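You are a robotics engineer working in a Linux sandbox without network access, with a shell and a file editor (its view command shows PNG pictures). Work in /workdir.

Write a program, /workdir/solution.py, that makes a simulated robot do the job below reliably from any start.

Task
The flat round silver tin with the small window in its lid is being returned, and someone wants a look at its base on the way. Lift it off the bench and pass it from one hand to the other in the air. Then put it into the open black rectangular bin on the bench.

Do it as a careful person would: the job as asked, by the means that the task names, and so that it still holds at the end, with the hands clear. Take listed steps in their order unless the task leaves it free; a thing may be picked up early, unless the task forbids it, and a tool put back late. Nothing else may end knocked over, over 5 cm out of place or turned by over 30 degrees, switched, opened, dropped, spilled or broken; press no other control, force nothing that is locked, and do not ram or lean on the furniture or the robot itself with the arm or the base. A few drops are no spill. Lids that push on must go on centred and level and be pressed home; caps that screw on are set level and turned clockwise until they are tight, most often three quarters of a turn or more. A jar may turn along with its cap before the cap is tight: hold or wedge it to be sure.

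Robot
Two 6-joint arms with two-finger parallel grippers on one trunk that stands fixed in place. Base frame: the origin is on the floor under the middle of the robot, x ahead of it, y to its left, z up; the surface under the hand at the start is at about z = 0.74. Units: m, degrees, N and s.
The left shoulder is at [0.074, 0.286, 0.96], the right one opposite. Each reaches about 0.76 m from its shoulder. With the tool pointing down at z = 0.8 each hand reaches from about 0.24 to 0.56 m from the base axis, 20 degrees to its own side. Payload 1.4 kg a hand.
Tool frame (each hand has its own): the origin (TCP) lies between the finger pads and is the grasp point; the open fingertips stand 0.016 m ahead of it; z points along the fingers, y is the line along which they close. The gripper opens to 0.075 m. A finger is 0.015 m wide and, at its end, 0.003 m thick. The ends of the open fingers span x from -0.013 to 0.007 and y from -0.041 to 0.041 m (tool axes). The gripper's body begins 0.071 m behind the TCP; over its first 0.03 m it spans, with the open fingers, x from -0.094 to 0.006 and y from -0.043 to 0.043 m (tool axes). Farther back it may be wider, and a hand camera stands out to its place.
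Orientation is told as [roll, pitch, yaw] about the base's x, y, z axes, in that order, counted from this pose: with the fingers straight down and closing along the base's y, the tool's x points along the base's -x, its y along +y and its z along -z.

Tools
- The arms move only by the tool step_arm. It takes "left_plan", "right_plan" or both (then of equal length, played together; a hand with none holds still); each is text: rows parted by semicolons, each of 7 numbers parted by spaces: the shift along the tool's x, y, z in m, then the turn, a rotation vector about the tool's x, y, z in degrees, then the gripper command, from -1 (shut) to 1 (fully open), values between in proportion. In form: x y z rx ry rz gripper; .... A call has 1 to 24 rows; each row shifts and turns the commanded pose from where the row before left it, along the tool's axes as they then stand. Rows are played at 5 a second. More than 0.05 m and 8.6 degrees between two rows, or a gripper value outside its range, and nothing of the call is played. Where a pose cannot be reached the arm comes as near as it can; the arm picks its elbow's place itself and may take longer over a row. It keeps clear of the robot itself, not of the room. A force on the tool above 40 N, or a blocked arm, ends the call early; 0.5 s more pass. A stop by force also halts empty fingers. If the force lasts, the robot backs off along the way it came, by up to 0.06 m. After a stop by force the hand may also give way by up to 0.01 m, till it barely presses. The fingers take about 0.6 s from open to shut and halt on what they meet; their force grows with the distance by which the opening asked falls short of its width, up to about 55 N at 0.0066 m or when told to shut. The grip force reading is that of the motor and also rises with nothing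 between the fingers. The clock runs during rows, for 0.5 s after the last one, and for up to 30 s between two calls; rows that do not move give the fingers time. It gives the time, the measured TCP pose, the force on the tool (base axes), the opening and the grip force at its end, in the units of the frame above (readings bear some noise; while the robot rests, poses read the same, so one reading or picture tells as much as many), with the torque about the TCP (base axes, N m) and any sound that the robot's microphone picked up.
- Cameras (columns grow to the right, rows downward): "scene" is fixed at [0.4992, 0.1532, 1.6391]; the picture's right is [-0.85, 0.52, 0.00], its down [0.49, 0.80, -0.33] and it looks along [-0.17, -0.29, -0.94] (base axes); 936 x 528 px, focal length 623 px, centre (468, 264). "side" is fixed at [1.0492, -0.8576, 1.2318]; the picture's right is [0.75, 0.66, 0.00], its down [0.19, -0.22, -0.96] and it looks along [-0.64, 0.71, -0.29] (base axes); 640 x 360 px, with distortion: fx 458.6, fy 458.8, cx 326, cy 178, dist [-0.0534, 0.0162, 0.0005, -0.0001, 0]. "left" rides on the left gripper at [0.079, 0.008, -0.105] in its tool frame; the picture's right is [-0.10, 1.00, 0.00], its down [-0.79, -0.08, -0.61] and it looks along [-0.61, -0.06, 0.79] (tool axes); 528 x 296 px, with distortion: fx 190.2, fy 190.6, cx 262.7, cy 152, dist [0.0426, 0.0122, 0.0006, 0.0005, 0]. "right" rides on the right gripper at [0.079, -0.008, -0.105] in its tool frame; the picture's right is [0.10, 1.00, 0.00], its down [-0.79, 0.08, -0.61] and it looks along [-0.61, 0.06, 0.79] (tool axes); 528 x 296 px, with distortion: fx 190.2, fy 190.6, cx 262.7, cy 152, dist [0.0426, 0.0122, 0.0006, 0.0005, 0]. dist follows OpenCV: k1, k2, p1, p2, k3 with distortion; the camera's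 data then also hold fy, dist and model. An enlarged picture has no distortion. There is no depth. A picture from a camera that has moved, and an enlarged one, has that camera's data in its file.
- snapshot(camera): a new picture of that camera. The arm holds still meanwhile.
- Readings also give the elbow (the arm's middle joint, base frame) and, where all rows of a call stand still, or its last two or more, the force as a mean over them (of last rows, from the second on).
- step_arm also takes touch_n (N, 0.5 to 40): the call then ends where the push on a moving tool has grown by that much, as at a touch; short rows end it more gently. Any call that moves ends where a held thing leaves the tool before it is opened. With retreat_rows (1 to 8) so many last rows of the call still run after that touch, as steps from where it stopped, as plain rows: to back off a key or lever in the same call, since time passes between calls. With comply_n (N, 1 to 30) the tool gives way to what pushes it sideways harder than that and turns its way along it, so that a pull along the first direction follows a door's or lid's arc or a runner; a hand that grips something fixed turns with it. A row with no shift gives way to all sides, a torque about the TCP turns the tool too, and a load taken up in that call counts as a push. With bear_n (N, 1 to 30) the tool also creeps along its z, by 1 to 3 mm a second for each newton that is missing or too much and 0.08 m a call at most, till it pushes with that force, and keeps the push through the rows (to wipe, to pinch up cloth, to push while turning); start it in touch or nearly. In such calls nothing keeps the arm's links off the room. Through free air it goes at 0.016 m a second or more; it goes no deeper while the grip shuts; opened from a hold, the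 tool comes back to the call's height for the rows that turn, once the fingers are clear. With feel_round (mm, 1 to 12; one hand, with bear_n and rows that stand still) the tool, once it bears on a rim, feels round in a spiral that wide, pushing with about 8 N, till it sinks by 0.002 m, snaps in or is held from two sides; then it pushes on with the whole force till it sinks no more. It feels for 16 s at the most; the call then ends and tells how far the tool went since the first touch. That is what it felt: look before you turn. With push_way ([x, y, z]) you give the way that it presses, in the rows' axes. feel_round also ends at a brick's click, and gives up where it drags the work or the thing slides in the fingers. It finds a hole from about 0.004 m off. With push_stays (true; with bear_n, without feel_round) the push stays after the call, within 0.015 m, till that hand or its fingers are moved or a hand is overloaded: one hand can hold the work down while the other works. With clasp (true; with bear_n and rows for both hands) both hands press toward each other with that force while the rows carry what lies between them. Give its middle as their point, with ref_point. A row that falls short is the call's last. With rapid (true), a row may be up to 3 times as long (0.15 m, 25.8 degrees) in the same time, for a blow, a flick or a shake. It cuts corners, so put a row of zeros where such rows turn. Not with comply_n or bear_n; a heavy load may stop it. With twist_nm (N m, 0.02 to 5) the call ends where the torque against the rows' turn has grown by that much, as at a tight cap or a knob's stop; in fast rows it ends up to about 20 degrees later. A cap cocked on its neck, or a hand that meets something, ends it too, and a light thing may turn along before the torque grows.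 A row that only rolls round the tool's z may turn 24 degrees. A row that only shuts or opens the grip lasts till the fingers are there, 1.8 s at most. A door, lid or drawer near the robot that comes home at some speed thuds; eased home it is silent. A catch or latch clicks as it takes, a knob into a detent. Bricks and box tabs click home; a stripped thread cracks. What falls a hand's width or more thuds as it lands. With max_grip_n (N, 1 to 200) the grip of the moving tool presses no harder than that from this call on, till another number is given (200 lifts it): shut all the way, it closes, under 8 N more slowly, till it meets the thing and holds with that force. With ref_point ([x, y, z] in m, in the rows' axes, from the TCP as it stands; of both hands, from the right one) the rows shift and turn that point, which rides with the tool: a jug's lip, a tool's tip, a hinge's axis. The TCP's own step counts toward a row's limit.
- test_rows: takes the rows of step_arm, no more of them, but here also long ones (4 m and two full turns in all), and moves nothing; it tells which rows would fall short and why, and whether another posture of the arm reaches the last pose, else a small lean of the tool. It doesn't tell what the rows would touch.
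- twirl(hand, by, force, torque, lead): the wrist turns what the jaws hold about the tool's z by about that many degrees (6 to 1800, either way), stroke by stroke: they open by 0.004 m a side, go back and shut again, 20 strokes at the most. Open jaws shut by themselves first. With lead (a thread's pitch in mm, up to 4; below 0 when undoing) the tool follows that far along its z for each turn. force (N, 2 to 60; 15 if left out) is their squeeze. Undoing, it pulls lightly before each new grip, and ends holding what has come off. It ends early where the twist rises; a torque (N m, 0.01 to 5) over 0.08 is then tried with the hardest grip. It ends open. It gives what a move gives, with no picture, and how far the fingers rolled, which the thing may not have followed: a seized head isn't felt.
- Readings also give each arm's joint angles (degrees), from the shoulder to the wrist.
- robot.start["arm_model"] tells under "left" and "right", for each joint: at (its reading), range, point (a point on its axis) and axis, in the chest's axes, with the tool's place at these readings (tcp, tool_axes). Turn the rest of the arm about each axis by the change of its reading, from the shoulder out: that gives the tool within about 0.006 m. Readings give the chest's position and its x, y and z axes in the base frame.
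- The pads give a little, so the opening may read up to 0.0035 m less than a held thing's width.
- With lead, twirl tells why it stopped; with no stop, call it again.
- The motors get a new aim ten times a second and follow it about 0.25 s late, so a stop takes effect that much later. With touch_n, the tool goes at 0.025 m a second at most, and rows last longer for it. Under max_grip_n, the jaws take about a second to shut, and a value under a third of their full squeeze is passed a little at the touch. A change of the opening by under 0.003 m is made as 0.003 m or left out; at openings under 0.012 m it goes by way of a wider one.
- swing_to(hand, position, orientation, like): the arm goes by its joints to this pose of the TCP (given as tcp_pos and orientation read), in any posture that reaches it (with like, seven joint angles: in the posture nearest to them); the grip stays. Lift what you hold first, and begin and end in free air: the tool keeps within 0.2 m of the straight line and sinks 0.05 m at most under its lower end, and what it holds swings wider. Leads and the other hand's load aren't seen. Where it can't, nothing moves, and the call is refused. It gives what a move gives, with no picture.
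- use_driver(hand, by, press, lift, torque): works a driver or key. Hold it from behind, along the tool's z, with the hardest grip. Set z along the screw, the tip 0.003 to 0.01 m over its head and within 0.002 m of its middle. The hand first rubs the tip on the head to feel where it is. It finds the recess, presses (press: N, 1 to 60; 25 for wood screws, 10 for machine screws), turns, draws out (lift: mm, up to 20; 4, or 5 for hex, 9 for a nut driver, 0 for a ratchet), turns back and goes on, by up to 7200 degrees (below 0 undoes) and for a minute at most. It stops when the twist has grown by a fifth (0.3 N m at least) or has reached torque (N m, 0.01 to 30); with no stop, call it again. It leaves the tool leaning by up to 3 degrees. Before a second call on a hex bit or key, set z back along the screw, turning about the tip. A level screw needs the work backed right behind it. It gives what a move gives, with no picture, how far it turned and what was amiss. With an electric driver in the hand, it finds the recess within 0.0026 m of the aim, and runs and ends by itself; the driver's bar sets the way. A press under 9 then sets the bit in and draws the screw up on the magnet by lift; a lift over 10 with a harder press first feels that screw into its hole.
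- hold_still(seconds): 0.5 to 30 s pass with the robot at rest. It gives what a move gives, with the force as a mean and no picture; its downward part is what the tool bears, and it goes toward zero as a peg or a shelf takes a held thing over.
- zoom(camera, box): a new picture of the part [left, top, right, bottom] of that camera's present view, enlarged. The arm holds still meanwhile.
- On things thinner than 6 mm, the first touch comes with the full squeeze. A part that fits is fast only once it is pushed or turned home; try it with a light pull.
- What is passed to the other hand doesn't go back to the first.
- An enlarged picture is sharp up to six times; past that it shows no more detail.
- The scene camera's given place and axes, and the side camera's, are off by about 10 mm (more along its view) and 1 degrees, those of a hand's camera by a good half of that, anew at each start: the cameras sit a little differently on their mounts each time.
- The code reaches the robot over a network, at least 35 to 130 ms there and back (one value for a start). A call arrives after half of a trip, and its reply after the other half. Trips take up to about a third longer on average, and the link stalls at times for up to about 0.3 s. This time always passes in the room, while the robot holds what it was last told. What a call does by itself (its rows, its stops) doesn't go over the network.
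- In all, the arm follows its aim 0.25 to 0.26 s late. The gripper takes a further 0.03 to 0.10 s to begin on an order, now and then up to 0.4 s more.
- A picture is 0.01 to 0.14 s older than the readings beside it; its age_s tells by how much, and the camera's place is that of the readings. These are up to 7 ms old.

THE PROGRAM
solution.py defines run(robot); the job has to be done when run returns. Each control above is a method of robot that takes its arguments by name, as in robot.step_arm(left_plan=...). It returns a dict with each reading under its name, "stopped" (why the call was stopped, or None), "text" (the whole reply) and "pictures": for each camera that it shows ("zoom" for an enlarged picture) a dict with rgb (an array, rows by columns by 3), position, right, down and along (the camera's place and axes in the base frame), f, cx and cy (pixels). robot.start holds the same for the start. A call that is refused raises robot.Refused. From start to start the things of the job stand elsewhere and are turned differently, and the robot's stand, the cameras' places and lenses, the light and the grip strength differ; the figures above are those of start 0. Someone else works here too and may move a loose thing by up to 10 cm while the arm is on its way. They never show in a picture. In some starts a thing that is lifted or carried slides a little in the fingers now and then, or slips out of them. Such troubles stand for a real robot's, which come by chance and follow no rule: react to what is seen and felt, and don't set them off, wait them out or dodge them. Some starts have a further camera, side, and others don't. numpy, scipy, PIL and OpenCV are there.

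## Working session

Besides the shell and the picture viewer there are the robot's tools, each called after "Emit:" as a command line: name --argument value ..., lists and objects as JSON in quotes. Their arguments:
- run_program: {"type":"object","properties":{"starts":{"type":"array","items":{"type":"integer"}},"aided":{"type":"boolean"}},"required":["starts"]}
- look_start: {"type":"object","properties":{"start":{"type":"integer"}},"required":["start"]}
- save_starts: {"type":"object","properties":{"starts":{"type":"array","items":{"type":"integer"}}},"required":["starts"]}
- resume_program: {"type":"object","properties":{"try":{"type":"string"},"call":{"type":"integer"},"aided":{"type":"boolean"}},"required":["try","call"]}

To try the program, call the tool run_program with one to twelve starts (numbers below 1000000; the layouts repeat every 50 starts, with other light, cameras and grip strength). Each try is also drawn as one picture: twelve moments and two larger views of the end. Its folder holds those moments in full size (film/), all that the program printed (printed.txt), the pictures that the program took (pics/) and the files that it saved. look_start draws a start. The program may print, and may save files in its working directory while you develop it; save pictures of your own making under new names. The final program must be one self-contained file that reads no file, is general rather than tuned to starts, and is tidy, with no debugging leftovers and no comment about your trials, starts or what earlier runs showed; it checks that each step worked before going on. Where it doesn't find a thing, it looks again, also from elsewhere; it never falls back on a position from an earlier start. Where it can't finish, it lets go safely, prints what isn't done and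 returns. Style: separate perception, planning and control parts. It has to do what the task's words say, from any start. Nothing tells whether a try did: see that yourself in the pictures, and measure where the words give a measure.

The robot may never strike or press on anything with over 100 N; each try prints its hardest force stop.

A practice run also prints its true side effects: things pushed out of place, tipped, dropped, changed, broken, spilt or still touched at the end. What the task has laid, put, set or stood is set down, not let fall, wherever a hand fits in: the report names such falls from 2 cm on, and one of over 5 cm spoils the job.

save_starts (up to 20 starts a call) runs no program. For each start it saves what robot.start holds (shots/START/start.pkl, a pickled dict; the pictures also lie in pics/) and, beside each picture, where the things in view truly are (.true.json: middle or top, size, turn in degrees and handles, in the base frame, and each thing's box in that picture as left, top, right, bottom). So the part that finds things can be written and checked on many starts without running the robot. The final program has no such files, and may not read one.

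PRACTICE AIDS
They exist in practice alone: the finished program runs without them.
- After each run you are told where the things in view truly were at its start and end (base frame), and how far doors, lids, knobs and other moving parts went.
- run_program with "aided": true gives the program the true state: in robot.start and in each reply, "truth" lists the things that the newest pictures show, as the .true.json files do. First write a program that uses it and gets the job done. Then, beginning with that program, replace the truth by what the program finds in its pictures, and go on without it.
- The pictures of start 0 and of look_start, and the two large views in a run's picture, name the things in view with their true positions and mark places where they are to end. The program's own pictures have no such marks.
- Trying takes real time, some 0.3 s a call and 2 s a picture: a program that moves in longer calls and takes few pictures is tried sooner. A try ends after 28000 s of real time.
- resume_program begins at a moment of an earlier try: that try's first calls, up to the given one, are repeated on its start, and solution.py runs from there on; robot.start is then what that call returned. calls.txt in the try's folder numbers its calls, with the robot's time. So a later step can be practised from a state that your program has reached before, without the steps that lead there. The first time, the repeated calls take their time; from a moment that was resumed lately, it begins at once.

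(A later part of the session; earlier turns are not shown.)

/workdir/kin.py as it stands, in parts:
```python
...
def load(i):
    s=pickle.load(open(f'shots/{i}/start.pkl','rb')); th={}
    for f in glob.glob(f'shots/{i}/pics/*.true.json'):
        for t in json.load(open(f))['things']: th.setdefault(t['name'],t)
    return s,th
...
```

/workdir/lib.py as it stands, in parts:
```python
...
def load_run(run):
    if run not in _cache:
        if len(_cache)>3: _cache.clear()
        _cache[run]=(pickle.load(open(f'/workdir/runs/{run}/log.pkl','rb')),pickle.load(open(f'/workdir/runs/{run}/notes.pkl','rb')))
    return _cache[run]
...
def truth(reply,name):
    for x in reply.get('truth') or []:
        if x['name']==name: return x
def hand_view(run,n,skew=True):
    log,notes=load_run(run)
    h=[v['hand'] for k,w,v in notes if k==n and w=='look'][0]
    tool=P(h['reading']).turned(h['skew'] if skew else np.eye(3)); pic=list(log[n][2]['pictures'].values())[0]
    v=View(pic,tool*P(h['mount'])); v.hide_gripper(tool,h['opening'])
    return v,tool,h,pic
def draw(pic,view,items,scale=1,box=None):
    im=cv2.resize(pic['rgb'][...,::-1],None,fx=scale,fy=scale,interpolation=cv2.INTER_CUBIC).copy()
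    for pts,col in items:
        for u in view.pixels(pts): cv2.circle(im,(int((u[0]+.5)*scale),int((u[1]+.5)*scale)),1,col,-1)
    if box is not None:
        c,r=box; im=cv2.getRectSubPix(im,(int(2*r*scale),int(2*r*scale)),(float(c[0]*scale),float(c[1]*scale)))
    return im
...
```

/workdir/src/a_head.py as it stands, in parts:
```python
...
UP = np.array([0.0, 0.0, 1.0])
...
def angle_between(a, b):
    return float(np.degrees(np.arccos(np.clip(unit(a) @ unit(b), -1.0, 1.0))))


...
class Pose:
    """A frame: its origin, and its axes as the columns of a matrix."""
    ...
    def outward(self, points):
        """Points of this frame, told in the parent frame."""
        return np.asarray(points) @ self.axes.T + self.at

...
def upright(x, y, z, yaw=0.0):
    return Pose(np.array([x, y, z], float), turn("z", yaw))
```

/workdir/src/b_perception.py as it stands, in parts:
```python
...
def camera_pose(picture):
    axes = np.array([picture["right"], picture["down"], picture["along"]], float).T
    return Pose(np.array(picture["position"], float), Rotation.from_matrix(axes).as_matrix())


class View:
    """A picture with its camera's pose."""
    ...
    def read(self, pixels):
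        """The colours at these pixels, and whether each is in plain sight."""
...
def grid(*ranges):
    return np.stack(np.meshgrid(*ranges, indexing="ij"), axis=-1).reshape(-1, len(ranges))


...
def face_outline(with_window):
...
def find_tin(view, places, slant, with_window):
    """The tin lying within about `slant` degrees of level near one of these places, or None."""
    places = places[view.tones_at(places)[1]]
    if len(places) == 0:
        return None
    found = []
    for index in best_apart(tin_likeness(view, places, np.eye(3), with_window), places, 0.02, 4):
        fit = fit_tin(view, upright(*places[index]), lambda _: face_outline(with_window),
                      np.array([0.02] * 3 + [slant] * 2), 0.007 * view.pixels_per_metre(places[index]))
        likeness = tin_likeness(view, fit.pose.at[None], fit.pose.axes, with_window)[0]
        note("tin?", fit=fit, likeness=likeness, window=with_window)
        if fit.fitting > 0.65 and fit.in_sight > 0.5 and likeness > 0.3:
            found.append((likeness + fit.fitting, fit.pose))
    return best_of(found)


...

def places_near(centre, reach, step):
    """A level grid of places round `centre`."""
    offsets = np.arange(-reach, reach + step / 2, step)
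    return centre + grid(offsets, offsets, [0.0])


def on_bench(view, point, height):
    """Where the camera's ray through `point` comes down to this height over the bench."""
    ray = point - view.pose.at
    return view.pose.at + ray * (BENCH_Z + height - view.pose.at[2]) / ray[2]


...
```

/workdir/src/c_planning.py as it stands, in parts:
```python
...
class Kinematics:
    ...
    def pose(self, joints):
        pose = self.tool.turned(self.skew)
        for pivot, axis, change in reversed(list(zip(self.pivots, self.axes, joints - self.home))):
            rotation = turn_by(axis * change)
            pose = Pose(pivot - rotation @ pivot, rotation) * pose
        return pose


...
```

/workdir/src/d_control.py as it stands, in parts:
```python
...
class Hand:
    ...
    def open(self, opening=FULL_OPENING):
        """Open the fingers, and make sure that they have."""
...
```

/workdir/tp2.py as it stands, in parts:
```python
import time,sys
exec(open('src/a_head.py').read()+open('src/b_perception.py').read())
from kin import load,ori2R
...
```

```bash
cd /workdir && cat src/e_job.py src/z_dev.py build.sh
```

```text
# ======================================================================================
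# The job
# ======================================================================================

ATTEMPTS = 10
BENCH_MIDDLE = np.array([0.5, 0.0, BENCH_Z])
FIXED_CAMERA_SLANT = 1.0
HAND_CAMERA_SLANT = 5.0


class Job:
    """The steps in their order. After a setback it goes on from wherever the tin then is."""

    def __init__(self, robot):
        self.robot = robot
        self.hands = [Hand(robot, side) for side in ("right", "left")]
        self.bin = None
        self.free_spots = []
        self.lid_up = True
        self.lifted = self.shown = self.placed = False
        self.taker = None

    @property
    def holder(self):
        return next((hand for hand in self.hands if hand.held is not None), None)

    def do(self):
        for _ in range(ATTEMPTS):
            try:
                self.carry_on()
                print("Done: the tin was passed from hand to hand and lies in the bin.")
                return
            except (Setback, self.robot.Refused) as setback:
                note("SETBACK", why=setback)
                print(f"Setback: {setback}.")
            except Impasse as impasse:
                print(f"Can't go on: {impasse}.")
                break
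        self.give_up()

    def carry_on(self):
        if self.holder is None:
            tin_at = self.survey()
            self.placed = self.taker is not None and lies_in(self.bin, tin_at)
            if not self.placed:
                self.pick_up(tin_at)
        if not self.placed:
            if not self.shown:
                self.show_base()
            if self.taker is None:
                self.pass_over()
            self.put_in_bin()
        self.park()

    def park(self):
        for hand in self.hands:
            hand.park()

    # ---- Looking --------------------------------------------------------------------

    def views(self):
        """Pictures of the bench from one place after another, each with how far it may be out of level."""
        self.park()
        for camera in ("scene", "side"):
            if camera in self.robot.start["pictures"]:
                picture = self.robot.snapshot(camera=camera)["pictures"][camera]
                yield View(picture, camera_pose(picture)), FIXED_CAMERA_SLANT
        for hand in self.hands:
            for lookout in LOOKOUTS:
                hand.travel(hand.arm.own(lookout))
                yield hand.look(), HAND_CAMERA_SLANT
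            hand.park()

    def spot_tin(self, view, places, slant):
        """The tin lying flat near one of these places, or None. Once handled, it may lie on its lid."""
        for lid_up in (True, False) if self.lifted else (True,):
            tin = find_tin(view, places, slant, lid_up)
            if tin:
                self.lid_up = lid_up
                return tin
        return None

    def survey(self):
        """Find the bin and, unless a hand holds it, the tin; tell roughly where the tin lies."""
        bin_pose = tin_at = None
        for view, slant in self.views():
            seen = bin_pose is None and find_bin(view, places_near(BENCH_MIDDLE, 0.4, 0.01), slant)
            if seen:
                self.bin = bin_pose = upright(*on_bench(view, seen.at, 0.0), bearing(seen.axes[:, 0]))
            if self.holder is None and tin_at is None:
                seen = self.spot_tin(view, places_near(BENCH_MIDDLE + UP * TIN_HEIGHT / 2, 0.55, 0.005), slant)
                tin_at = on_bench(view, seen.at, TIN_HEIGHT / 2) if seen else None
            note("survey", bin=bin_pose, tin=tin_at, lid_up=self.lid_up)
            if bin_pose and (self.holder or tin_at is not None):
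                return tin_at
        raise Impasse(f"the {'tin' if bin_pose else 'bin'} is nowhere to be seen")

    # ---- Picking up -----------------------------------------------------------------

    def choose_hand(self, tin_at):
        """A hand that reaches the tin, with its way to it. Once passed, the tin stays with the taker."""
        def detour(hand):
            return np.linalg.norm(tin_at - hand.arm.base) - np.linalg.norm(self.bin.at - hand.arm.base)

        for hand in [self.taker] if self.taker else sorted(self.hands, key=detour):
            pick = plan_pick(hand.arm, tin_at, self.bin, [], rough=True)
            if pick:
                return hand, pick
        raise Impasse("the tin lies out of reach")

    def size_up(self, hand, rough):
        """From the overlook, tell where the tin truly lies and how to take it."""
        view = hand.look()
        seen = self.spot_tin(view, places_near(rough, 0.13, 0.005), HAND_CAMERA_SLANT)
        if seen is None:
            raise Setback("the tin is not where it was seen")
        clutter = seen.inward(find_clutter(view, seen))
        tin = hand.level_by(seen)
        if np.linalg.norm(tin.at - rough) < 0.05:
            self.bin = self.bin.shifted(tin.at - rough)
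        pick = plan_pick(hand.arm, tin.at, self.bin, tin.outward(clutter))
        note("size up", hand=hand, tin=tin, bin=self.bin, clutter=len(clutter), pick=pick, lid_up=self.lid_up)
        if pick is None:
            raise Setback("there is no way to the tin")
        return tin.at, pick

    def line_up(self, hand, pick, tin_at):
        """Hover before the tin till two looks agree on where it lies; tell where that is."""
        for glance in range(4):
            hand.settle(pick.hover(tin_at), 0.003, 0.7)
            seen = find_tin(hand.look(), places_near(tin_at, 0.02, 0.004), HAND_CAMERA_SLANT, self.lid_up)
            if seen is None or np.linalg.norm(seen.at - tin_at) > 0.02:
                break
            before, tin_at = tin_at, hand.level_by(seen).at
            note("line up", hand=hand, tin=tin_at)
            if glance > 0 and np.linalg.norm(tin_at - before) < 0.003:
                return tin_at
            hand.wait(0.5)
        raise Setback("the tin has moved")

    def pick_up(self, rough):
        hand, pick = self.choose_hand(rough)
        for other in self.hands:
            if other is not hand:
                other.park()
        hand.travel(pick.overlook(rough))
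        tin_at, pick = self.size_up(hand, rough)
        hand.travel(pick.overlook(tin_at))
        tin_at = self.line_up(hand, pick, tin_at)
        hand.settle(pick.grip(tin_at), 0.003, 0.25)
        hand.grasp(hand.pose.inverse() * upright(*tin_at, pick.heading), 2 * TIN_RADIUS)
        self.lifted = True
        self.free_spots = [tin_at * [1, 1, 0] + UP * BENCH_Z]
        hand.slide(hand.pose.shifted(0.04 * UP), 0.5)
        hand.slide(pick.overlook(tin_at), 0.7)
        hand.look()

    # ---- Showing and passing --------------------------------------------------------

    def show_base(self):
        hand = self.holder
        hand.rise()
        if self.lid_up:
            hand.travel(plan_showing(hand.arm, hand.held))
        hand.wait(2.0)
        self.shown = True

    def receive(self, taker, way):
        """Bring the taking hand to the tin and shut it there."""
        taker.travel(way.overlook())
        seen = find_raised_tin(taker.look(), way.tin, 0.04, HAND_CAMERA_SLANT)
        if seen:
            # From afar, the taker's skew spoils its view along the lid as much as the readings are off.
            way.tin = Pose(way.tin.outward(way.tin.inward(seen.at) * [0.5, 0.5, 1.0]), way.tin.axes)
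        taker.slide(way.grip(IN_LINE))
        try:
            for short, reach in ((0.045, 0.03), (0.012, 0.02)):
                taker.settle(way.grip(short), 0.006, 0.4)
                way.tin = find_raised_tin(taker.look(), way.tin, reach, HAND_CAMERA_SLANT) or way.tin
            taker.settle(way.grip(), 0.003, 0.25)
            taker.grasp(Pose(taker.pose.inward(way.tin.at), way.in_tin.axes.T), TIN_HEIGHT)
            taker.look()
            if np.linalg.norm(taker.held.at - way.in_tin.inverse().at) > 0.012:
                raise Setback(f"the {taker.side} hand has a poor hold of the tin")
        except Setback:
            taker.open()
            taker.slide(way.grip(IN_LINE), 0.5)
            raise

    def pass_over(self):
        giver = self.holder
        taker = next(hand for hand in self.hands if hand is not giver)
        taker.park()
        giver.wait(0.5)
        way = plan_passing(giver.arm, taker.arm, giver.held, self.bin)
        giver.travel(way.tin * giver.held.inverse())
        giver.look()
        giver.wait(0.5)
        way.tin = giver.pose * giver.held
        note("passing", tin=way.tin)
        self.free_spots.append(way.tin.at * [1, 1, 0] + UP * BENCH_Z)
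        self.receive(taker, way)
        self.taker = taker
        away = (giver.pose * giver.held).axes @ [-0.06, 0.0, 0.04]
        giver.open()
        giver.slide(giver.pose.shifted(away), 0.5)
        giver.park()
        taker.wait(0.5)

    # ---- Putting down ---------------------------------------------------------------

    def plan_way_down(self, hand, spots):
        placing = plan_placing(hand.arm, self.bin, spots, hand.held, hand.opening, hand.pose)
        if placing is None:
            raise Setback("there is no way to set the tin down")
        note("placing", room=placing.room, tool=self.bin * placing.tool, held=hand.held)
        return placing

    def spot_bin(self, view):
        """The bin in a hand camera's view: about where it was last seen, else farther off, else None."""
        yaw = bearing(self.bin.axes[:, 0])
        for reach, yaws in ((0.05, np.arange(-8, 9, 4)), (0.13, np.arange(-45, 46, 7.5))):
            seen = find_bin(view, places_near(self.bin.at, reach, 0.01), HAND_CAMERA_SLANT, yaw + yaws)
            if seen:
                return seen
        return None

    def follow_bin(self, hand):
        """Note where the hand now sees the bin; tell how far that is from where it was thought to be."""
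        before, seen = self.bin, self.spot_bin(hand.look())
        if seen is None:
            self.survey()
            raise Setback("the bin was not where it had been seen")
        self.bin = hand.level_by(seen)
        note("follow bin", hand=hand, seen=seen, bin=self.bin)
        return self.bin.gap_to(before)[0]

    def set_down(self, hand, placing):
        """From just over the rim, lower the tin till it stands, let it go and draw the hand out."""
        hand.settle(placing.station(self.bin, RIM_DISTANCE), 0.003, 0.7)
        hand.settle(placing.station(self.bin, 0.03), 0.004, 0.35, tries=2)
        hand.settle(placing.station(self.bin, 0).shifted(-0.004 * UP), 0.007, 0.15, tries=2)
        note("down", gap=hand.pose.at - placing.station(self.bin, 0).at)
        hand.open(placing.opening)
        hand.slide(placing.station(self.bin, 0.05), 0.2)
        hand.slide(placing.station(self.bin, LOOKING_DISTANCE), 0.6)

    def put_in_bin(self):
        hand = self.holder
        hand.rise()
        hand.travel(self.plan_way_down(hand, BIN_SPOTS).station(self.bin, LOOKING_DISTANCE))
        self.follow_bin(hand)
        placing = self.plan_way_down(hand, BIN_SPOTS)
        hand.travel(placing.station(self.bin, LOOKING_DISTANCE))
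        for distance in (RIM_DISTANCE + 0.03, RIM_DISTANCE):
            hand.settle(placing.station(self.bin, distance), 0.004, 0.7)
            if self.follow_bin(hand) > 0.03:
                raise Setback("the bin has moved")
        self.set_down(hand, placing)
        view = hand.look()
        bin_pose = self.spot_bin(view)
        tin = bin_pose and self.spot_tin(view, bin_pose.outward(BIN_SPOTS + UP * TIN_HEIGHT / 2), HAND_CAMERA_SLANT)
        note("check", tin=tin)
        if tin is None or not lies_in(bin_pose, tin.at):
            raise Setback("the tin is not yet seen in the bin")
        self.placed = True

    def give_up(self):
        """Lay a held tin on a free part of the bench, draw the hands back and tell what is left."""
        try:
            self.park()
            hand = self.holder
            if hand:
                placing = self.plan_way_down(hand, self.bin.inward(self.free_spots))
                hand.travel(placing.station(self.bin, LOOKING_DISTANCE))
                self.set_down(hand, placing)
                hand.park()
        except (Setback, self.robot.Refused) as setback:
            print(f"While drawing back: {setback}.")
        steps = {"lifting the tin": self.lifted, "showing its base": self.shown,
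                 "passing it to the other hand": self.taker is not None,
                 "putting it in the bin": self.placed, "letting it go": self.holder is None}
        print("Not done:", ", ".join(step for step, done in steps.items() if not done) or "drawing the hands back")


def run(robot):
    Job(robot).do()


# ---- development only ----
import pickle as _pickle, time as _time, traceback as _tb
np.set_printoptions(precision=1, suppress=True, linewidth=200)
_LOG = []
_TRUTH = {}

def _fmt(v):
    if isinstance(v, Pose):
        return "(%s z%s yaw %.0f)" % (v.at * 1000, v.axes[:, 2] * 57.3, bearing(v.axes[:, 0]))
    if isinstance(v, Sighting):
        return "%s sight %.2f fit %.2f" % (_fmt(v.pose), v.in_sight, v.fitting)
    if isinstance(v, Hand):
        return "%s skew %s" % (_fmt(v.pose), turn_vector(v.arm.skew))
    if isinstance(v, np.ndarray):
        return str(v * 1000)
    if isinstance(v, float):
        return "%.4f" % v
    return str(v)

_TEXT, _NOTES = [], []
def _say(*a): _TEXT.append(" ".join(str(x) for x in a))
def _plain(v):
    if isinstance(v, Pose): return (v.at, v.axes)
    if isinstance(v, Sighting): return (v.pose.at, v.pose.axes, v.in_sight, v.fitting)
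    if isinstance(v, Hand): return dict(side=v.side, reading=_plain(v.reading), skew=v.arm.skew, mount=_plain(v.mount), opening=v.opening, held=_plain(v.held))
    if isinstance(v, (np.ndarray, float, int, str, bool, type(None))): return v
    return str(v)

def note(what, **values):
    _NOTES.append((len(_LOG) - 1, what, {k: _plain(v) for k, v in values.items()}))
    if what != "look" and not what.endswith("?"): _say("##", what, " ".join("%s=%s" % (k, _fmt(v)) for k, v in values.items()))

class _Proxy:
    def __init__(self, robot):
        self._robot, self.start, self.Refused = robot, robot.start, robot.Refused
        _LOG.append(("start", {}, robot.start))
    def __getattr__(self, name):
        def call(**kw):
            reply = getattr(self._robot, name)(**kw)
            _LOG.append((name, kw, reply))
            n = len(_LOG) - 1
            if name in ("step_arm", "hold_still"):
                side = "left" if "left_plan" in kw else "right"
                odd = {k: v for k, v in reply.items() if not k.startswith(("left_", "right_", "chest", "left joints", "right joints")) and k not in ("text", "t", "pictures", "truth") and v}
                _say("%3d t%5.1f %s %s rows %d %s at %s F %s w %.1f/%.1f q %s %s" % (n, reply["t"], name[:4], side[0], kw.get(side + "_plan", "").count(";") + 1,
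                      {k: v for k, v in kw.items() if "plan" not in k} or "", np.array(reply[side + "_tcp_pos"]) * 1000, reply[side + "_wrist_force"],
                      reply["left_grip_width"] * 1000, reply["right_grip_width"] * 1000, np.round(reply[side + "_joint angles"]).astype(int)[[0, 1, 3, 4, 5, 6]], odd or ""))
            else:
                t = [x for x in reply.get("truth", []) if x["name"] in ("desiccant tin", "returns bin")] if isinstance(reply.get("truth"), list) else []
                _say("%3d %s %s" % (n, name, kw), " ".join("%s %s yaw %s tilt %s" % (x["name"][-3:], x["centre"], x["yaw"], x["tilt"]) for x in t))
            return reply
        return call

_run = run
def run(robot):
    try:
        _run(_Proxy(robot))
    except Exception:
        print(_tb.format_exc())
    open("dev.txt", "w").write("\n".join(_TEXT) + "\n")
    _pickle.dump(_NOTES, open("notes.pkl", "wb"))
    _pickle.dump(_LOG, open("log.pkl", "wb"))
#!/bin/bash
# build.sh dev|final
cd /workdir
if [ "$1" = dev ]; then cat src/[a-e]_*.py src/z_dev.py > solution.py
else cat src/[a-e]_*.py | grep -v '^\s*note(' > solution.py; fi
python3 -c "import ast;ast.parse(open('solution.py').read())" && wc -l solution.py
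```

```bash
cd /workdir && ls runs; cat cand.py pm2.py st.py lib.py; head -40 runs/008_start5/dev.txt; python3 cand.py 008_start5 5
```

```text
004_start2
005_start2
006_start0
006_start1
006_start11
006_start12
006_start13
006_start14
006_start15
006_start3
006_start4
006_start6
006_start7
006_start8
007_start0
007_start1
007_start13
007_start3
007_start39
007_start7
008_start10
008_start22
008_start32
008_start36
008_start39
008_start5
from lib import *
run=sys.argv[1]; log,notes=load_run(run)
for k,w,v in notes:
    if str(k) in sys.argv[2:] and w.endswith('?'):
        f=v['fit']; print(k,w,f[0]*1e3,f[1][:,2]*57.3,'yaw %.0f sight %.2f fit %.2f'%(bearing(f[1][:,0]),f[2],f[3]),{a:round(float(b),2) for a,b in v.items() if a!='fit'})
"""pm2.py out cols scale run:call[:l,t,r,b] ..."""
import sys,pickle,numpy as np,cv2
out,cols,scale=sys.argv[1],int(sys.argv[2]),float(sys.argv[3]); ims=[]; L={}
for a in sys.argv[4:]:
    run,n=a.split(':')[:2]
    log=L.setdefault(run,None) or pickle.load(open(f'runs/{run}/log.pkl','rb')); L[run]=log
    for k,p in log[int(n)][2]['pictures'].items():
        im=cv2.resize(p['rgb'][...,::-1],(int(528*scale),int(296*scale)),interpolation=cv2.INTER_AREA).copy()
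        cv2.putText(im,f'{run[4:]} {n}',(4,16),0,0.5,(0,255,255),1); ims.append(im)
while len(ims)%cols: ims.append(np.zeros_like(ims[0]))
cv2.imwrite(out,np.vstack([np.hstack(ims[i:i+cols]) for i in range(0,len(ims),cols)]))
from lib import *
import os
np.set_printoptions(precision=0)
for run in sorted(os.listdir('runs')):
    if not run.startswith(tuple(sys.argv[1:])): continue
    log,notes=load_run(run); line=run+' '
    for k,w,v in notes:
        t=truth(log[k][2],'desiccant tin')
        if w=='held' and t: line+='%d%s%s '%(k,log[k][1]['camera'][0],(v['fit'][0]-t['centre'])*1e3)
    print(line)
    line='      pass: '
    exp=None
    for k,w,v in notes:
        if w=='passing': exp=P(v['tin'])
        if w=='raised': line+='%s s%.2f tilt %.0f | '%((v['seen'][0]-exp.at)*1e3,v['score'],angle_between(v['seen'][1][:,2],exp.axes[:,2])) if v['seen'] else 'None | '
    print(line)
import glob,pickle,sys,time
exec(''.join(open(f).read() for f in sorted(glob.glob('/workdir/src/[a-d]_*.py'))))
def note(*a,**k): pass
from kin import load,ori2R
np.set_printoptions(precision=1,suppress=True,linewidth=200)
_cache={}
def load_run(run):
    if run not in _cache:
        if len(_cache)>3: _cache.clear()
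        _cache[run]=(pickle.load(open(f'/workdir/runs/{run}/log.pkl','rb')),pickle.load(open(f'/workdir/runs/{run}/notes.pkl','rb')))
    return _cache[run]
def P(t): return None if t is None else Pose(t[0],t[1])
def truth(reply,name):
    for x in reply.get('truth') or []:
        if x['name']==name: return x
def hand_view(run,n,skew=True):
    log,notes=load_run(run)
    h=[v['hand'] for k,w,v in notes if k==n and w=='look'][0]
    tool=P(h['reading']).turned(h['skew'] if skew else np.eye(3)); pic=list(log[n][2]['pictures'].values())[0]
    v=View(pic,tool*P(h['mount'])); v.hide_gripper(tool,h['opening'])
    return v,tool,h,pic
def draw(pic,view,items,scale=1,box=None):
    im=cv2.resize(pic['rgb'][...,::-1],None,fx=scale,fy=scale,interpolation=cv2.INTER_CUBIC).copy()
    for pts,col in items:
        for u in view.pixels(pts): cv2.circle(im,(int((u[0]+.5)*scale),int((u[1]+.5)*scale)),1,col,-1)
    if box is not None:
        c,r=box; im=cv2.getRectSubPix(im,(int(2*r*scale),int(2*r*scale)),(float(c[0]*scale),float(c[1]*scale)))
    return im
def sheet(ims,cols,out='/workdir/viz/m.png'):
    while len(ims)%cols: ims.append(np.zeros_like(ims[0]))
    cv2.imwrite(out,np.vstack([np.hstack(ims[i:i+cols]) for i in range(0,len(ims),cols)]))
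def label(im,t): cv2.putText(im,str(t),(4,14),0,0.45,(0,255,255),1); return im
  1 t  2.1 step r rows 5  at [ 331.7 -330.2  979.4] F [2.4, 0.7, 2.6] w 75.1/75.1 q [ -6  -4 107  62  89  -6] 
  2 t  3.9 step l rows 5  at [332.  330.2 980.1] F [5.3, -0.6, 2.7] w 75.1/75.1 q [ -6  -4 107  62  89  -6] 
  3 snapshot {'camera': 'scene'} tin [0.691, -0.159, 0.752] yaw -42.0 tilt 0 bin [0.601, 0.084, 0.775] yaw -180.0 tilt 0
## survey bin=([612.3 101.6 740. ] z[ 0.   0.  57.3] yaw 0) tin=[ 702.  -143.4  752.5] lid_up=True
  4 t  7.6 step r rows 9  at [ 612.1 -166.9  871.9] F [-9.6, -2.7, 0.3] w 75.1/75.1 q [14 44 76 20 90  0] 
  5 snapshot {'camera': 'right'} tin [0.691, -0.159, 0.752] yaw -42.0 tilt 0 bin [0.601, 0.084, 0.775] yaw -180.0 tilt 0
## SETBACK why=the tin is not where it was seen
  6 t 10.3 step r rows 9  at [ 333.6 -326.7  977.5] F [3.8, 1.7, 1.7] w 75.1/75.1 q [ -6  -3 108  61  89  -5] 
  7 snapshot {'camera': 'scene'} tin [0.691, -0.159, 0.752] yaw -42.0 tilt 0 bin [0.601, 0.084, 0.775] yaw -180.0 tilt 0
## survey bin=([612.3 101.5 740. ] z[ 0.   0.  57.3] yaw 0) tin=[ 702.1 -143.4  752.5] lid_up=True
  8 t 14.1 step r rows 9  at [ 614.  -166.8  871.4] F [2.6, 0.6, 0.9] w 75.1/75.1 q [13 44 75 20 90  0] 
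  9 snapshot {'camera': 'right'} tin [0.691, -0.159, 0.752] yaw -42.0 tilt 0 bin [0.601, 0.084, 0.775] yaw -180.0 tilt 0
## SETBACK why=the tin is not where it was seen
 10 t 16.8 step r rows 9  at [ 330.7 -326.2  975.9] F [1.7, 0.0, -0.3] w 75.1/75.1 q [ -5  -4 109  60  89  -5] 
 11 snapshot {'camera': 'scene'} tin [0.691, -0.159, 0.752] yaw -42.0 tilt 0 bin [0.601, 0.084, 0.775] yaw -180.0 tilt 0
## survey bin=([612.2 101.6 740. ] z[ 0.   0.  57.3] yaw 0) tin=[ 702.  -143.4  752.5] lid_up=True
 12 t 20.1 step r rows 9  at [ 611.8 -168.   868.3] F [-8.8, -2.8, 0.0] w 75.1/75.1 q [13 44 75 21 90  0] 
 13 snapshot {'camera': 'right'} tin [0.691, -0.159, 0.752] yaw -42.0 tilt 0 bin [0.601, 0.084, 0.775] yaw -180.0 tilt 0
## SETBACK why=the tin is not where it was seen
 14 t 21.2 step r rows 1  at [ 611.9 -168.1  880.5] F [-4.0, -1.6, -1.7] w 75.1/75.1 q [13 44 73 24 90  0] 
 15 t 23.6 step r rows 9  at [ 332.7 -327.5  981.9] F [5.0, 0.6, 1.5] w 75.1/75.1 q [ -6  -4 108  61  89  -5] 
 16 snapshot {'camera': 'scene'} tin [0.691, -0.159, 0.752] yaw -42.0 tilt 0 bin [0.601, 0.084, 0.775] yaw -180.0 tilt 0
## survey bin=([612.3 101.6 740. ] z[ 0.   0.  57.3] yaw 0) tin=[ 702.1 -143.4  752.5] lid_up=True
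 17 t 27.1 step r rows 9  at [ 608.8 -165.1  869.6] F [-12.0, -3.9, -0.8] w 75.1/75.1 q [14 43 77 20 89  0] 
 18 snapshot {'camera': 'right'} tin [0.691, -0.159, 0.752] yaw -42.0 tilt 0 bin [0.601, 0.084, 0.775] yaw -180.0 tilt 0
## SETBACK why=the tin is not where it was seen
 19 t 30.0 step r rows 9  at [ 331.4 -325.2  976.2] F [-1.0, -0.9, -0.8] w 75.1/75.1 q [ -5  -4 108  61  89  -5] 
 20 snapshot {'camera': 'scene'} tin [0.691, -0.159, 0.752] yaw -42.0 tilt 0 bin [0.601, 0.084, 0.775] yaw -180.0 tilt 0
## survey bin=([612.2 101.8 740. ] z[ 0.   0.  57.3] yaw 0) tin=[ 702.  -143.4  752.5] lid_up=True
 21 t 33.4 step r rows 9  at [ 612.8 -167.3  869.8] F [-7.9, -1.8, 0.1] w 75.1/75.1 q [13 44 75 21 90  0] 
 22 snapshot {'camera': 'right'} tin [0.691, -0.159, 0.752] yaw -42.0 tilt 0 bin [0.601, 0.084, 0.775] yaw -180.0 tilt 0
## SETBACK why=the tin is not where it was seen
 23 t 34.5 step r rows 1  at [ 612.4 -166.9  880.8] F [-4.4, -2.0, -2.3] w 75.1/75.1 q [14 44 72 24 90  0] 
 24 t 37.0 step r rows 9  at [ 332.  -327.2  981.3] F [4.5, 0.8, 3.0] w 75.1/75.1 q [ -6  -4 108  61  89  -5] 
 25 snapshot {'camera': 'scene'} tin [0.691, -0.159, 0.752] yaw -42.0 tilt 0 bin [0.601, 0.084, 0.775] yaw -180.0 tilt 0
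## survey bin=([612.3 101.7 740. ] z[ 0.   0.  57.3] yaw 0) tin=[ 702.1 -143.4  752.5] lid_up=True
 26 t 40.3 step r rows 9  at [ 610.9 -166.9  870.3] F [-11.5, -2.6, -0.8] w 75.1/75.1 q [14 44 76 20 90  0] 
 27 snapshot {'camera': 'right'} tin [0.691, -0.159, 0.752] yaw -42.0 tilt 0 bin [0.601, 0.084, 0.775] yaw -180.0 tilt 0
## SETBACK why=the tin is not where it was seen
 28 t 43.0 step r rows 9  at [ 333.  -325.8  976.5] F [4.0, -0.1, 2.1] w 75.1/75.1 q [ -5  -3 108  61  89  -5] 
5 tin? [ 758.8 -125.2  752.2] [-4.5  7.3 56.7] yaw 0 sight 1.00 fit 0.58 {'likeness': 0.55, 'window': 1.0}
5 tin? [ 731.5 -144.5  751. ] [ 2.   5.3 57. ] yaw -0 sight 1.00 fit 0.50 {'likeness': 0.43, 'window': 1.0}
5 tin? [ 664.6 -275.9  754.8] [ 0.8  1.  57.3] yaw -0 sight 0.82 fit 0.25 {'likeness': 0.09, 'window': 1.0}
5 tin? [594.6 -97.  748.4] [-1.7 -0.3 57.3] yaw -0 sight 0.72 fit 0.25 {'likeness': 0.14, 'window': 1.0}
```

```bash
cd /workdir && python3 pm2.py viz/m.png 1 2 008_start5:5; ls -la viz/m.png; ls runs/008_start5 runs/008_start5/pics | head -40
```

```text
-rw-r--r-- 1 agent agent 652094 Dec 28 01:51 viz/m.png
runs/008_start5:
calls.txt
dev.txt
film
film.png
log.pkl
notes.pkl
pics
printed.txt
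solution.py

runs/008_start5/pics:
000_left.json
000_left.png
000_right.json
000_right.png
000_scene.json
000_scene.png
000_side.json
000_side.png
003_scene.json
003_scene.png
005_right.json
005_right.png
008_scene.json
008_scene.png
010_right.json
010_right.png
013_scene.json
013_scene.png
015_right.json
015_right.png
019_scene.json
019_scene.png
021_right.json
021_right.png
024_scene.json
024_scene.png
026_right.json
026_right.png
```

View /workdir/viz/m.png

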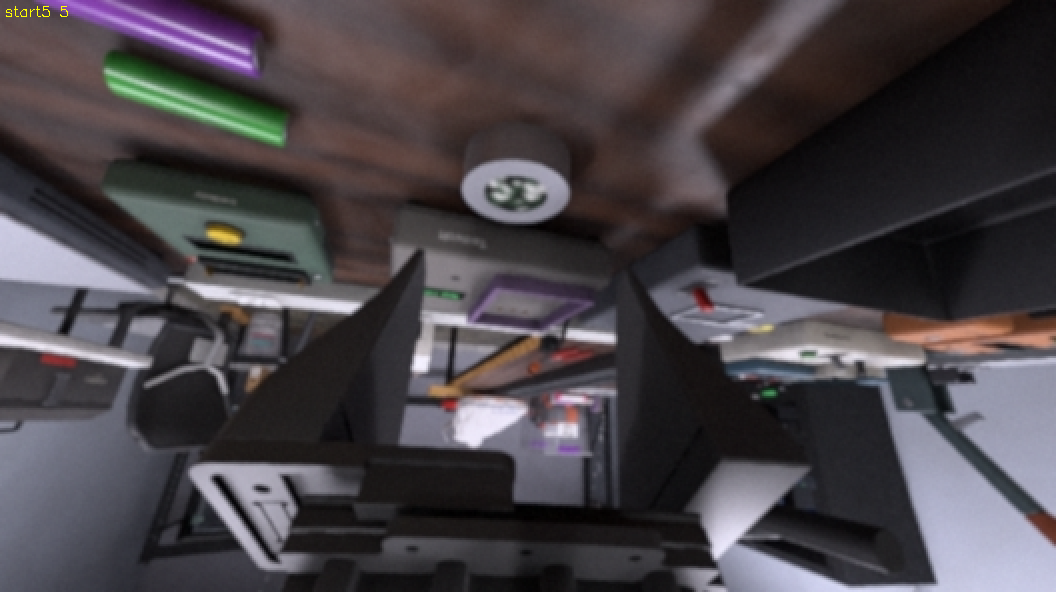

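```bash
cd /workdir && cat > t14.py <<'EOF'
from lib import *
v,tool,h,pic=hand_view('008_start5',5)
print('cam',v.pose.at*1e3, v.pose.axes[:,2]); print('mount',h['mount'][0]*1e3)
log,notes=load_run('008_start5')
items=[]
for k,w,x in notes:
    if k==5 and w=='tin?':
        p=Pose(x['fit'][0],x['fit'][1]); items.append((p.outward(face_outline(True).points),(0,255,255)))
t=upright(0.691,-0.159,0.7525); items.append((t.outward(face_outline(True).points),(0,0,255)))
cv2.imwrite('viz/m.png',draw(pic,v,items,4,((258,110),90)))
def note(what,**k):
    f=k['fit']; print(f.pose.at*1e3,f.pose.axes[:,2]*57.3,f.fitting,k['likeness'])
for dz in (-0.02,0,0.02,0.04):
    print(dz); find_tin(v,places_near(np.array([0.702,-0.143,0.7525+dz]),0.13,0.005),5.0,True)
EOF
python3 t14.py
```

```text
cam [ 484.9 -205.4  904.1] [ 0.9  0.3 -0.2]
mount [  80.1   -7.3 -110.7]
-0.02
0
0.02
0.04
```

View /workdir/viz/m.png

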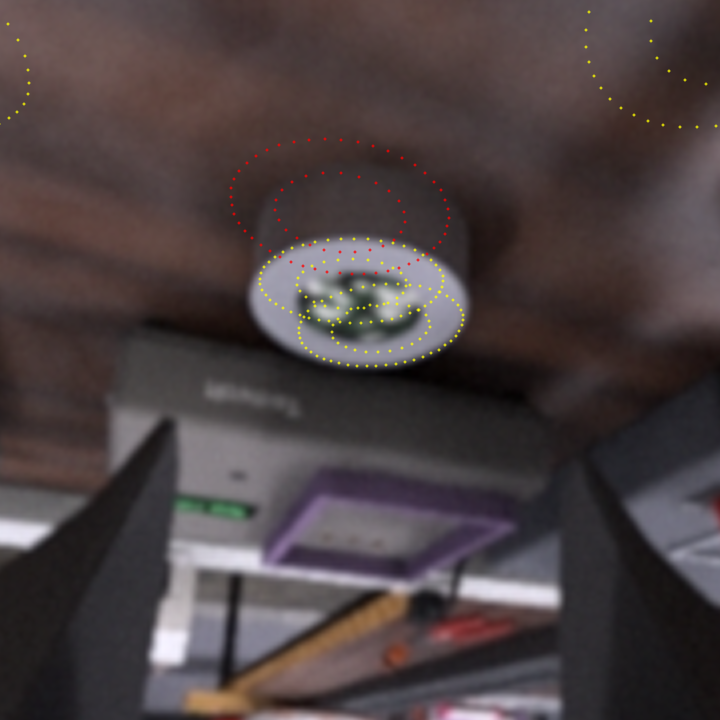

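```bash
cd /workdir && cat tp3.py; python3 - <<'EOF'
import json,glob,numpy as np
T=[];B=[]
for s in range(50):
    d=json.load(open(glob.glob(f'shots/{s}/pics/*scene.true.json')[0]))
    things=d if isinstance(d,list) else d.get('things')
    for x in things:
        if x['name']=='desiccant tin': T.append(x['centre'])
        if x['name']=='returns bin': B.append(x['centre'])
T=np.array(T);B=np.array(B);print(T.min(0),T.max(0),B.min(0),B.max(0))
print(np.round(np.c_[np.arange(50),T[:,:2],B[:,:2]],2).tolist())
EOF
```

```text
import lib
from lib import *
np.set_printoptions(precision=0)
N=[]
lib.note=lambda w,**k: N.append((w,k))
lo,hi=int(sys.argv[1]),int(sys.argv[2])
M=np.array([0.5,0,0.74])
for i in range(lo,hi):
    s,th=load(i); c=np.array(th['desiccant tin']['centre']); b=np.array(th['returns bin']['centre'])*[1,1,0]+[0,0,0.74]; line='%2d'%i
    for cam in ('scene','side'):
        if cam not in s['pictures']: continue
        v=View(s['pictures'][cam],camera_pose(s['pictures'][cam]))
        places=places_near(M+UP*.0125,0.55,0.005)
        f=find_tin(v,places,1.0,True)
        e=np.linalg.norm((on_bench(v,f.at,.0125)-c)[:2]) if f else None
        if e is None or e>0.05: line+=' %s TIN %s'%(cam,e)
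        g=find_bin(v,places_near(M,0.4,0.01),1.0)
        e=np.linalg.norm((on_bench(v,g.at,0)-b)[:2]) if g else None
        if e is None or e>0.05: line+=' %s BIN %s'%(cam,e)
        far=places[np.linalg.norm(places-c,axis=1)>0.09]
        for w in (True,False):
            N.clear(); f=find_tin(v,far,1.0,w)
            if f: line+=' %s FALSE w%d %s %s'%(cam,w,f.at*1e3,['%.2f/%.2f'%(k['fit'].fitting,k['likeness']) for _,k in N if k['fit'].pose is f])
        pl=places_near(M,0.4,0.01); N.clear(); g=find_bin(v,pl[np.linalg.norm(pl-b,axis=1)>0.16],1.0)
        if g: line+=' %s FALSEBIN %s %s'%(cam,g.at*1e3,['%.2f/%.2f'%(k['fit'].fitting,k['likeness']) for _,k in N if k['fit'].pose is g])
    if len(line)>2: print(line,flush=True)
[ 0.361 -0.308  0.752] [0.715 0.017 0.752] [ 0.408 -0.037  0.775] [0.64  0.212 0.775]
[[0.0, 0.36, -0.25, 0.54, 0.06], [1.0, 0.49, -0.24, 0.44, 0.14], [2.0, 0.41, -0.2, 0.45, 0.02], [3.0, 0.68, -0.26, 0.57, -0.04], [4.0, 0.45, -0.31, 0.42, 0.12], [5.0, 0.69, -0.16, 0.6, 0.08], [6.0, 0.44, -0.19, 0.47, 0.03], [7.0, 0.55, -0.21, 0.48, 0.16], [8.0, 0.42, -0.21, 0.52, 0.11], [9.0, 0.6, 0.02, 0.42, 0.19], [10.0, 0.71, -0.11, 0.49, 0.08], [11.0, 0.59, -0.22, 0.43, 0.21], [12.0, 0.41, -0.07, 0.52, 0.1], [13.0, 0.59, -0.06, 0.54, 0.09], [14.0, 0.62, -0.16, 0.45, 0.07], [15.0, 0.64, -0.15, 0.56, 0.1], [16.0, 0.44, -0.28, 0.56, -0.03], [17.0, 0.56, -0.06, 0.52, 0.14], [18.0, 0.67, -0.22, 0.52, 0.01], [19.0, 0.42, -0.22, 0.58, 0.09], [20.0, 0.56, -0.13, 0.54, 0.13], [21.0, 0.72, -0.15, 0.53, 0.14], [22.0, 0.53, -0.09, 0.52, 0.1], [23.0, 0.49, -0.13, 0.47, 0.11], [24.0, 0.53, -0.22, 0.55, 0.05], [25.0, 0.52, -0.0, 0.55, 0.19], [26.0, 0.55, -0.1, 0.54, 0.12], [27.0, 0.49, -0.06, 0.48, 0.15], [28.0, 0.63, -0.16, 0.5, 0.11], [29.0, 0.53, -0.12, 0.52, 0.09], [30.0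, 0.57, -0.06, 0.45, 0.16], [31.0, 0.52, -0.24, 0.54, 0.09], [32.0, 0.36, -0.19, 0.44, 0.09], [33.0, 0.58, -0.16, 0.48, 0.1], [34.0, 0.57, -0.2, 0.49, 0.07], [35.0, 0.37, -0.14, 0.42, 0.13], [36.0, 0.59, -0.14, 0.64, 0.04], [37.0, 0.59, -0.13, 0.41, 0.16], [38.0, 0.46, -0.25, 0.43, 0.13], [39.0, 0.71, -0.02, 0.59, 0.14], [40.0, 0.41, -0.16, 0.48, 0.03], [41.0, 0.63, -0.19, 0.48, 0.03], [42.0, 0.58, -0.17, 0.52, 0.06], [43.0, 0.67, -0.18, 0.5, 0.05], [44.0, 0.41, -0.17, 0.49, 0.06], [45.0, 0.5, -0.07, 0.64, 0.11], [46.0, 0.65, -0.18, 0.53, 0.04], [47.0, 0.55, -0.09, 0.41, 0.14], [48.0, 0.6, -0.14, 0.53, 0.12], [49.0, 0.52, -0.14, 0.47, 0.1]]
```

```bash
cd /workdir && python3 - <<'EOF'
import re
p='src/b_perception.py'; s=open(p).read()
s=s.replace('''def places_near(centre, reach, step):
    """A level grid of places round `centre`."""
    offsets = np.arange(-reach, reach + step / 2, step)
    return centre + grid(offsets, offsets, [0.0])
''','''def places_near(centre, reach, step, heights=(0.0,)):
    """Level grids of places round `centre`, at these heights over it."""
    offsets = np.arange(-reach, reach + step / 2, step)
    return centre + grid(offsets, offsets, heights)
''')
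s=s.replace("with_window), places, 0.02, 4):","with_window), places, 0.02, 6):")
open(p,'w').write(s)
EOF
cat > t15.py <<'EOF'
import lib
from lib import *
import os
np.set_printoptions(precision=0)
N=[]
lib.note=lambda w,**k: N.append((w,k))
H=np.arange(-0.03,0.031,0.015)
for run in sorted(os.listdir('runs')):
    if not run.startswith(tuple(sys.argv[1:])): continue
    log,notes=load_run(run)
    rough=None; done=0
    for k,w,v in notes:
        if w=='survey' and v['tin'] is not None: rough=v['tin']
        if w=='look' and rough is not None and done<2:
            done+=1
            view,tool,h,pic=hand_view(run,k); N.clear(); t0=time.time()
            f=find_tin(view,places_near(rough,0.13,0.005,H),5.0,True)
            tr=truth(log[k][2],'desiccant tin')
            print(run,k,'%.1fs'%(time.time()-t0),f and (f.at-tr['centre'])*1e3, f and 'tilt %.0f'%angle_between(f.axes[:,2],UP),' '.join('%.2f/%.2f%s'%(x['fit'].fitting,x['likeness'],'' if f and np.linalg.norm(x['fit'].pose.at-f.at)<0.01 else '*') for _,x in N))
            rough=None
EOF
python3 t15.py 006 007 008
```

```text
007_start0 5 0.3s [ 4. -3.  5.] tilt 2 1.00/0.85 1.00/0.85 1.00/0.85 1.00/0.85 0.56/0.50* 0.34/0.22*
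007_start1 5 0.3s [-1. -0.  0.] tilt 0 1.00/0.91 1.00/0.91 1.00/0.91 0.60/0.47* 0.50/0.41* 0.25/0.23*
007_start13 5 0.3s [ 6. 12. 13.] tilt 4 1.00/0.90 1.00/0.90 1.00/0.90 0.46/0.32* 0.19/0.20* 1.00/0.90
007_start3 5 0.3s [ -8.  -0. -11.] tilt 4 0.99/0.89 0.99/0.89 0.99/0.89 0.99/0.89 0.44/0.41* 0.42/0.41*
007_start3 18 0.3s [ 1.  1. -7.] tilt 0 0.99/0.89 0.99/0.89 0.99/0.89 0.99/0.89 0.44/0.40* 0.64/0.26*
007_start39 5 0.3s None None 0.31/0.29* 0.43/0.26* 0.32/0.29* 0.21/0.07* 0.19/0.09* 0.36/0.08*
007_start39 9 0.3s None None 0.25/0.32* 0.36/0.30* 0.42/0.26* 0.31/0.27* 0.15/-0.13* 0.19/0.10*
007_start7 5 0.3s [-14.  -3. -18.] tilt 6 0.96/0.89 0.96/0.89 0.96/0.89 0.43/0.14* 0.47/0.32* 0.28/0.11*
007_start7 20 0.3s [-1. -3. -9.] tilt 0 0.96/0.89 0.96/0.88 0.96/0.89 0.97/0.88 0.50/0.35* 0.35/0.34*
008_start10 5 0.3s [ 1.  3. 10.] tilt 2 0.97/0.72 0.97/0.72 0.97/0.72 0.97/0.72 0.38/0.23* 0.57/0.53*
008_start22 5 0.3s [ 3.  5. 12.] tilt 3 0.89/0.58 0.89/0.58 0.89/0.58 0.29/0.06* 0.18/0.18* 0.25/0.25*
008_start32 5 0.3s [ 5.  8. 11.] tilt 3 1.00/0.88 1.00/0.88 1.00/0.88 1.00/0.88 0.40/0.25* 0.56/0.26*
008_start36 5 0.2s [-4.  3. -8.] tilt 1 1.00/0.87 1.00/0.87 1.00/0.87 1.00/0.87 0.57/0.30* 0.51/0.26*
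008_start36 14 0.2s [-3. -0. -8.] tilt 2 0.97/0.89 0.99/0.89 0.97/0.89 0.99/0.89 0.99/0.89 0.62/0.36*
008_start39 5 0.2s [ 2.  7. 11.] tilt 2 0.93/0.61 0.93/0.61 0.93/0.61 0.54/0.43* 0.42/0.13* 0.28/0.23*
008_start5 5 0.2s [ 7. 10. 27.] tilt 7 0.94/0.84 0.96/0.84 0.49/0.48* 0.47/0.42* 0.58/0.55* 0.28/0.32*
008_start5 9 0.2s [ 5.  9. 27.] tilt 6 0.94/0.84 0.94/0.84 0.49/0.43* 0.49/0.48* 0.49/0.40* 0.25/0.21*
```

```bash
cd /workdir && cat > t16.py <<'EOF'
import lib
from lib import *
np.set_printoptions(precision=0)
N=[]
lib.note=lambda w,**k: N.append((w,k))
lo,hi=int(sys.argv[1]),int(sys.argv[2])
M=np.array([0.5,0,0.74])
for i in range(lo,hi):
    s,th=load(i); c=np.array(th['desiccant tin']['centre']); b=np.array(th['returns bin']['centre'])*[1,1,0]+[0,0,0.74]; line='%2d'%i
    for cam in ('scene','side'):
        if cam not in s['pictures']: continue
        v=View(s['pictures'][cam],camera_pose(s['pictures'][cam]))
        places=places_near(M+UP*.0125,0.55,0.005); places=places[(places[:,0]>0.2)&(places[:,0]<0.85)]
        N.clear(); f=find_tin(v,places,1.0,True)
        e=np.linalg.norm((on_bench(v,f.at,.0125)-c)[:2]) if f else None
        line+=' | %s %s %s'%(cam,e and '%.0f'%(e*1e3),['%.2f/%.2f'%(k['fit'].fitting,k['likeness']) for _,k in N if k['fit'].pose is f])
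        far=places[np.linalg.norm(places-c,axis=1)>0.09]
        for w in (True,False):
            N.clear(); f=find_tin(v,far,1.0,w)
            if f: line+=' FALSE w%d %s %s'%(w,f.at*1e3,['%.2f/%.2f'%(k['fit'].fitting,k['likeness']) for _,k in N if k['fit'].pose is f])
    print(line.replace("'",""),flush=True)
EOF
nproc; for a in 0 13 26 38; do b=$((a==0?13:a==13?26:a==26?38:50)); python3 t16.py $a $b > /tmp/o$a.txt & done; wait; cat /tmp/o0.txt /tmp/o13.txt /tmp/o26.txt /tmp/o38.txt
```

```text
2
 0 | scene 16 [1.00/0.97] | side 8 [1.00/0.89]
 1 | scene 23 [1.00/0.96] | side 9 [1.00/0.94]
 2 | scene 18 [0.99/0.92] | side 2 [0.88/0.67]
 3 | scene 8 [1.00/0.98] | side 3 [0.97/0.79] FALSE w1 [ 685. -381.  747.] [0.65/0.33]
 4 | scene 11 [0.99/0.92] | side 4 [1.00/0.93]
 5 | scene 19 [1.00/0.95] | side 1 [1.00/0.92] FALSE w1 [837. 129. 751.] [0.82/0.30] FALSE w0 [811.  49. 756.] [0.71/0.60]
 6 | scene 15 [0.99/0.89] | side 10 [0.97/0.86]
 7 | scene 13 [1.00/0.98] | side 25 [0.92/0.63] FALSE w0 [585. 229. 753.] [0.69/0.42]
 8 | scene 8 [1.00/0.97] | side 10 [1.00/0.90] FALSE w0 [765.  90. 755.] [0.75/0.59]
 9 | scene 9 [1.00/0.98] | side 19 [0.97/0.82]
10 | scene 17 [0.97/0.81] | side 19 [0.94/0.75]
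11 | scene 6 [1.00/0.94] | side 10 [1.00/0.76] FALSE w0 [ 829. -342.  753.] [0.77/0.37]
12 | scene 7 [0.99/0.72] | side 24 [1.00/0.61]
13 | scene 1 [1.00/0.90] | side 6 [0.94/0.75]
14 | scene 11 [0.99/0.97] | side 5 [1.00/0.92] FALSE w0 [ 755. -466.  753.] [0.69/0.38]
15 | scene 14 [1.00/0.97] | side 3 [0.94/0.82]
16 | scene 8 [1.00/0.97] | side 12 [0.96/0.83]
17 | scene 32 [0.99/0.91] | side 14 [0.92/0.69]
18 | scene 7 [1.00/0.93] | side 7 [1.00/0.80]
19 | scene 27 [1.00/0.94] | side 6 [0.85/0.54]
20 | scene 22 [0.99/0.96] | side 29 [1.00/0.87] FALSE w0 [ 850. -465.  754.] [0.73/0.50]
21 | scene 17 [1.00/0.97] | side 2 [0.97/0.90]
22 | scene 19 [1.00/0.91] | side 17 [0.85/0.62] FALSE w1 [771.  54. 751.] [0.69/0.31] FALSE w0 [ 848. -234.  752.] [0.92/0.59]
23 | scene 12 [1.00/0.91] | side 19 [1.00/0.77]
24 | scene 27 [1.00/0.91] | side 10 [0.94/0.80] FALSE w0 [ 766. -514.  753.] [0.67/0.57]
25 | scene 6 [0.99/0.93] | side 5 [0.86/0.48] FALSE w1 [212. 452. 755.] [0.90/0.31]
26 | scene 5 [0.99/0.97] | side 3 [0.94/0.90]
27 | scene 13 [1.00/0.97] | side 11 [0.93/0.85]
28 | scene 3 [1.00/0.95] | side 31 [0.94/0.81]
29 | scene 16 [0.99/0.91] | side 22 [1.00/0.81] FALSE w1 [529. 128. 750.] [0.65/0.34] FALSE w0 [ 840. -124.  752.] [0.69/0.44]
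30 | scene 20 [0.99/0.91] | side 37 [1.00/0.88] FALSE w0 [ 854. -431.  751.] [0.77/0.53]
31 | scene 10 [0.99/0.96] | side 14 [0.93/0.81]
32 | scene 28 [0.99/0.94] | side 6 [0.97/0.85]
33 | scene 40 [1.00/0.98] | side 17 [1.00/0.91] FALSE w0 [ 848. -289.  755.] [0.71/0.59]
34 | scene 6 [1.00/0.96] | side 12 [0.96/0.69] FALSE w0 [792.  47. 754.] [0.70/0.54]
35 | scene 12 [0.99/0.88] | side 10 [0.97/0.66]
36 | scene 20 [1.00/0.94] | side 18 [0.97/0.55]
37 | scene 19 [0.99/0.89] | side 7 [0.97/0.83]
38 | scene 30 [1.00/0.97] | side None [] FALSE w0 [ 270. -159.  753.] [0.88/0.35]
39 | scene 12 [1.00/0.97] | side 17 [0.99/0.83]
40 | scene 21 [0.99/0.94] | side 26 [0.97/0.88] FALSE w0 [ 838. -278.  754.] [0.77/0.61]
41 | scene 20 [1.00/0.93] | side 12 [0.96/0.87]
42 | scene 12 [1.00/0.91] | side 23 [0.96/0.83] FALSE w0 [828.  38. 753.] [0.69/0.38]
43 | scene 12 [1.00/0.98] | side 8 [1.00/0.90] FALSE w0 [ 819. -504.  753.] [0.67/0.43]
44 | scene 44 [0.99/0.96] | side 16 [0.97/0.89]
45 | scene 22 [1.00/0.92] | side 8 [0.97/0.80]
46 | scene 12 [1.00/0.93] | side 16 [0.94/0.73]
47 | scene 29 [1.00/0.91] | side 5 [0.96/0.88]
48 | scene 9 [1.00/0.89] | side 12 [0.93/0.72]
49 | scene 34 [0.99/0.93] | side 15 [0.97/0.81]
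```

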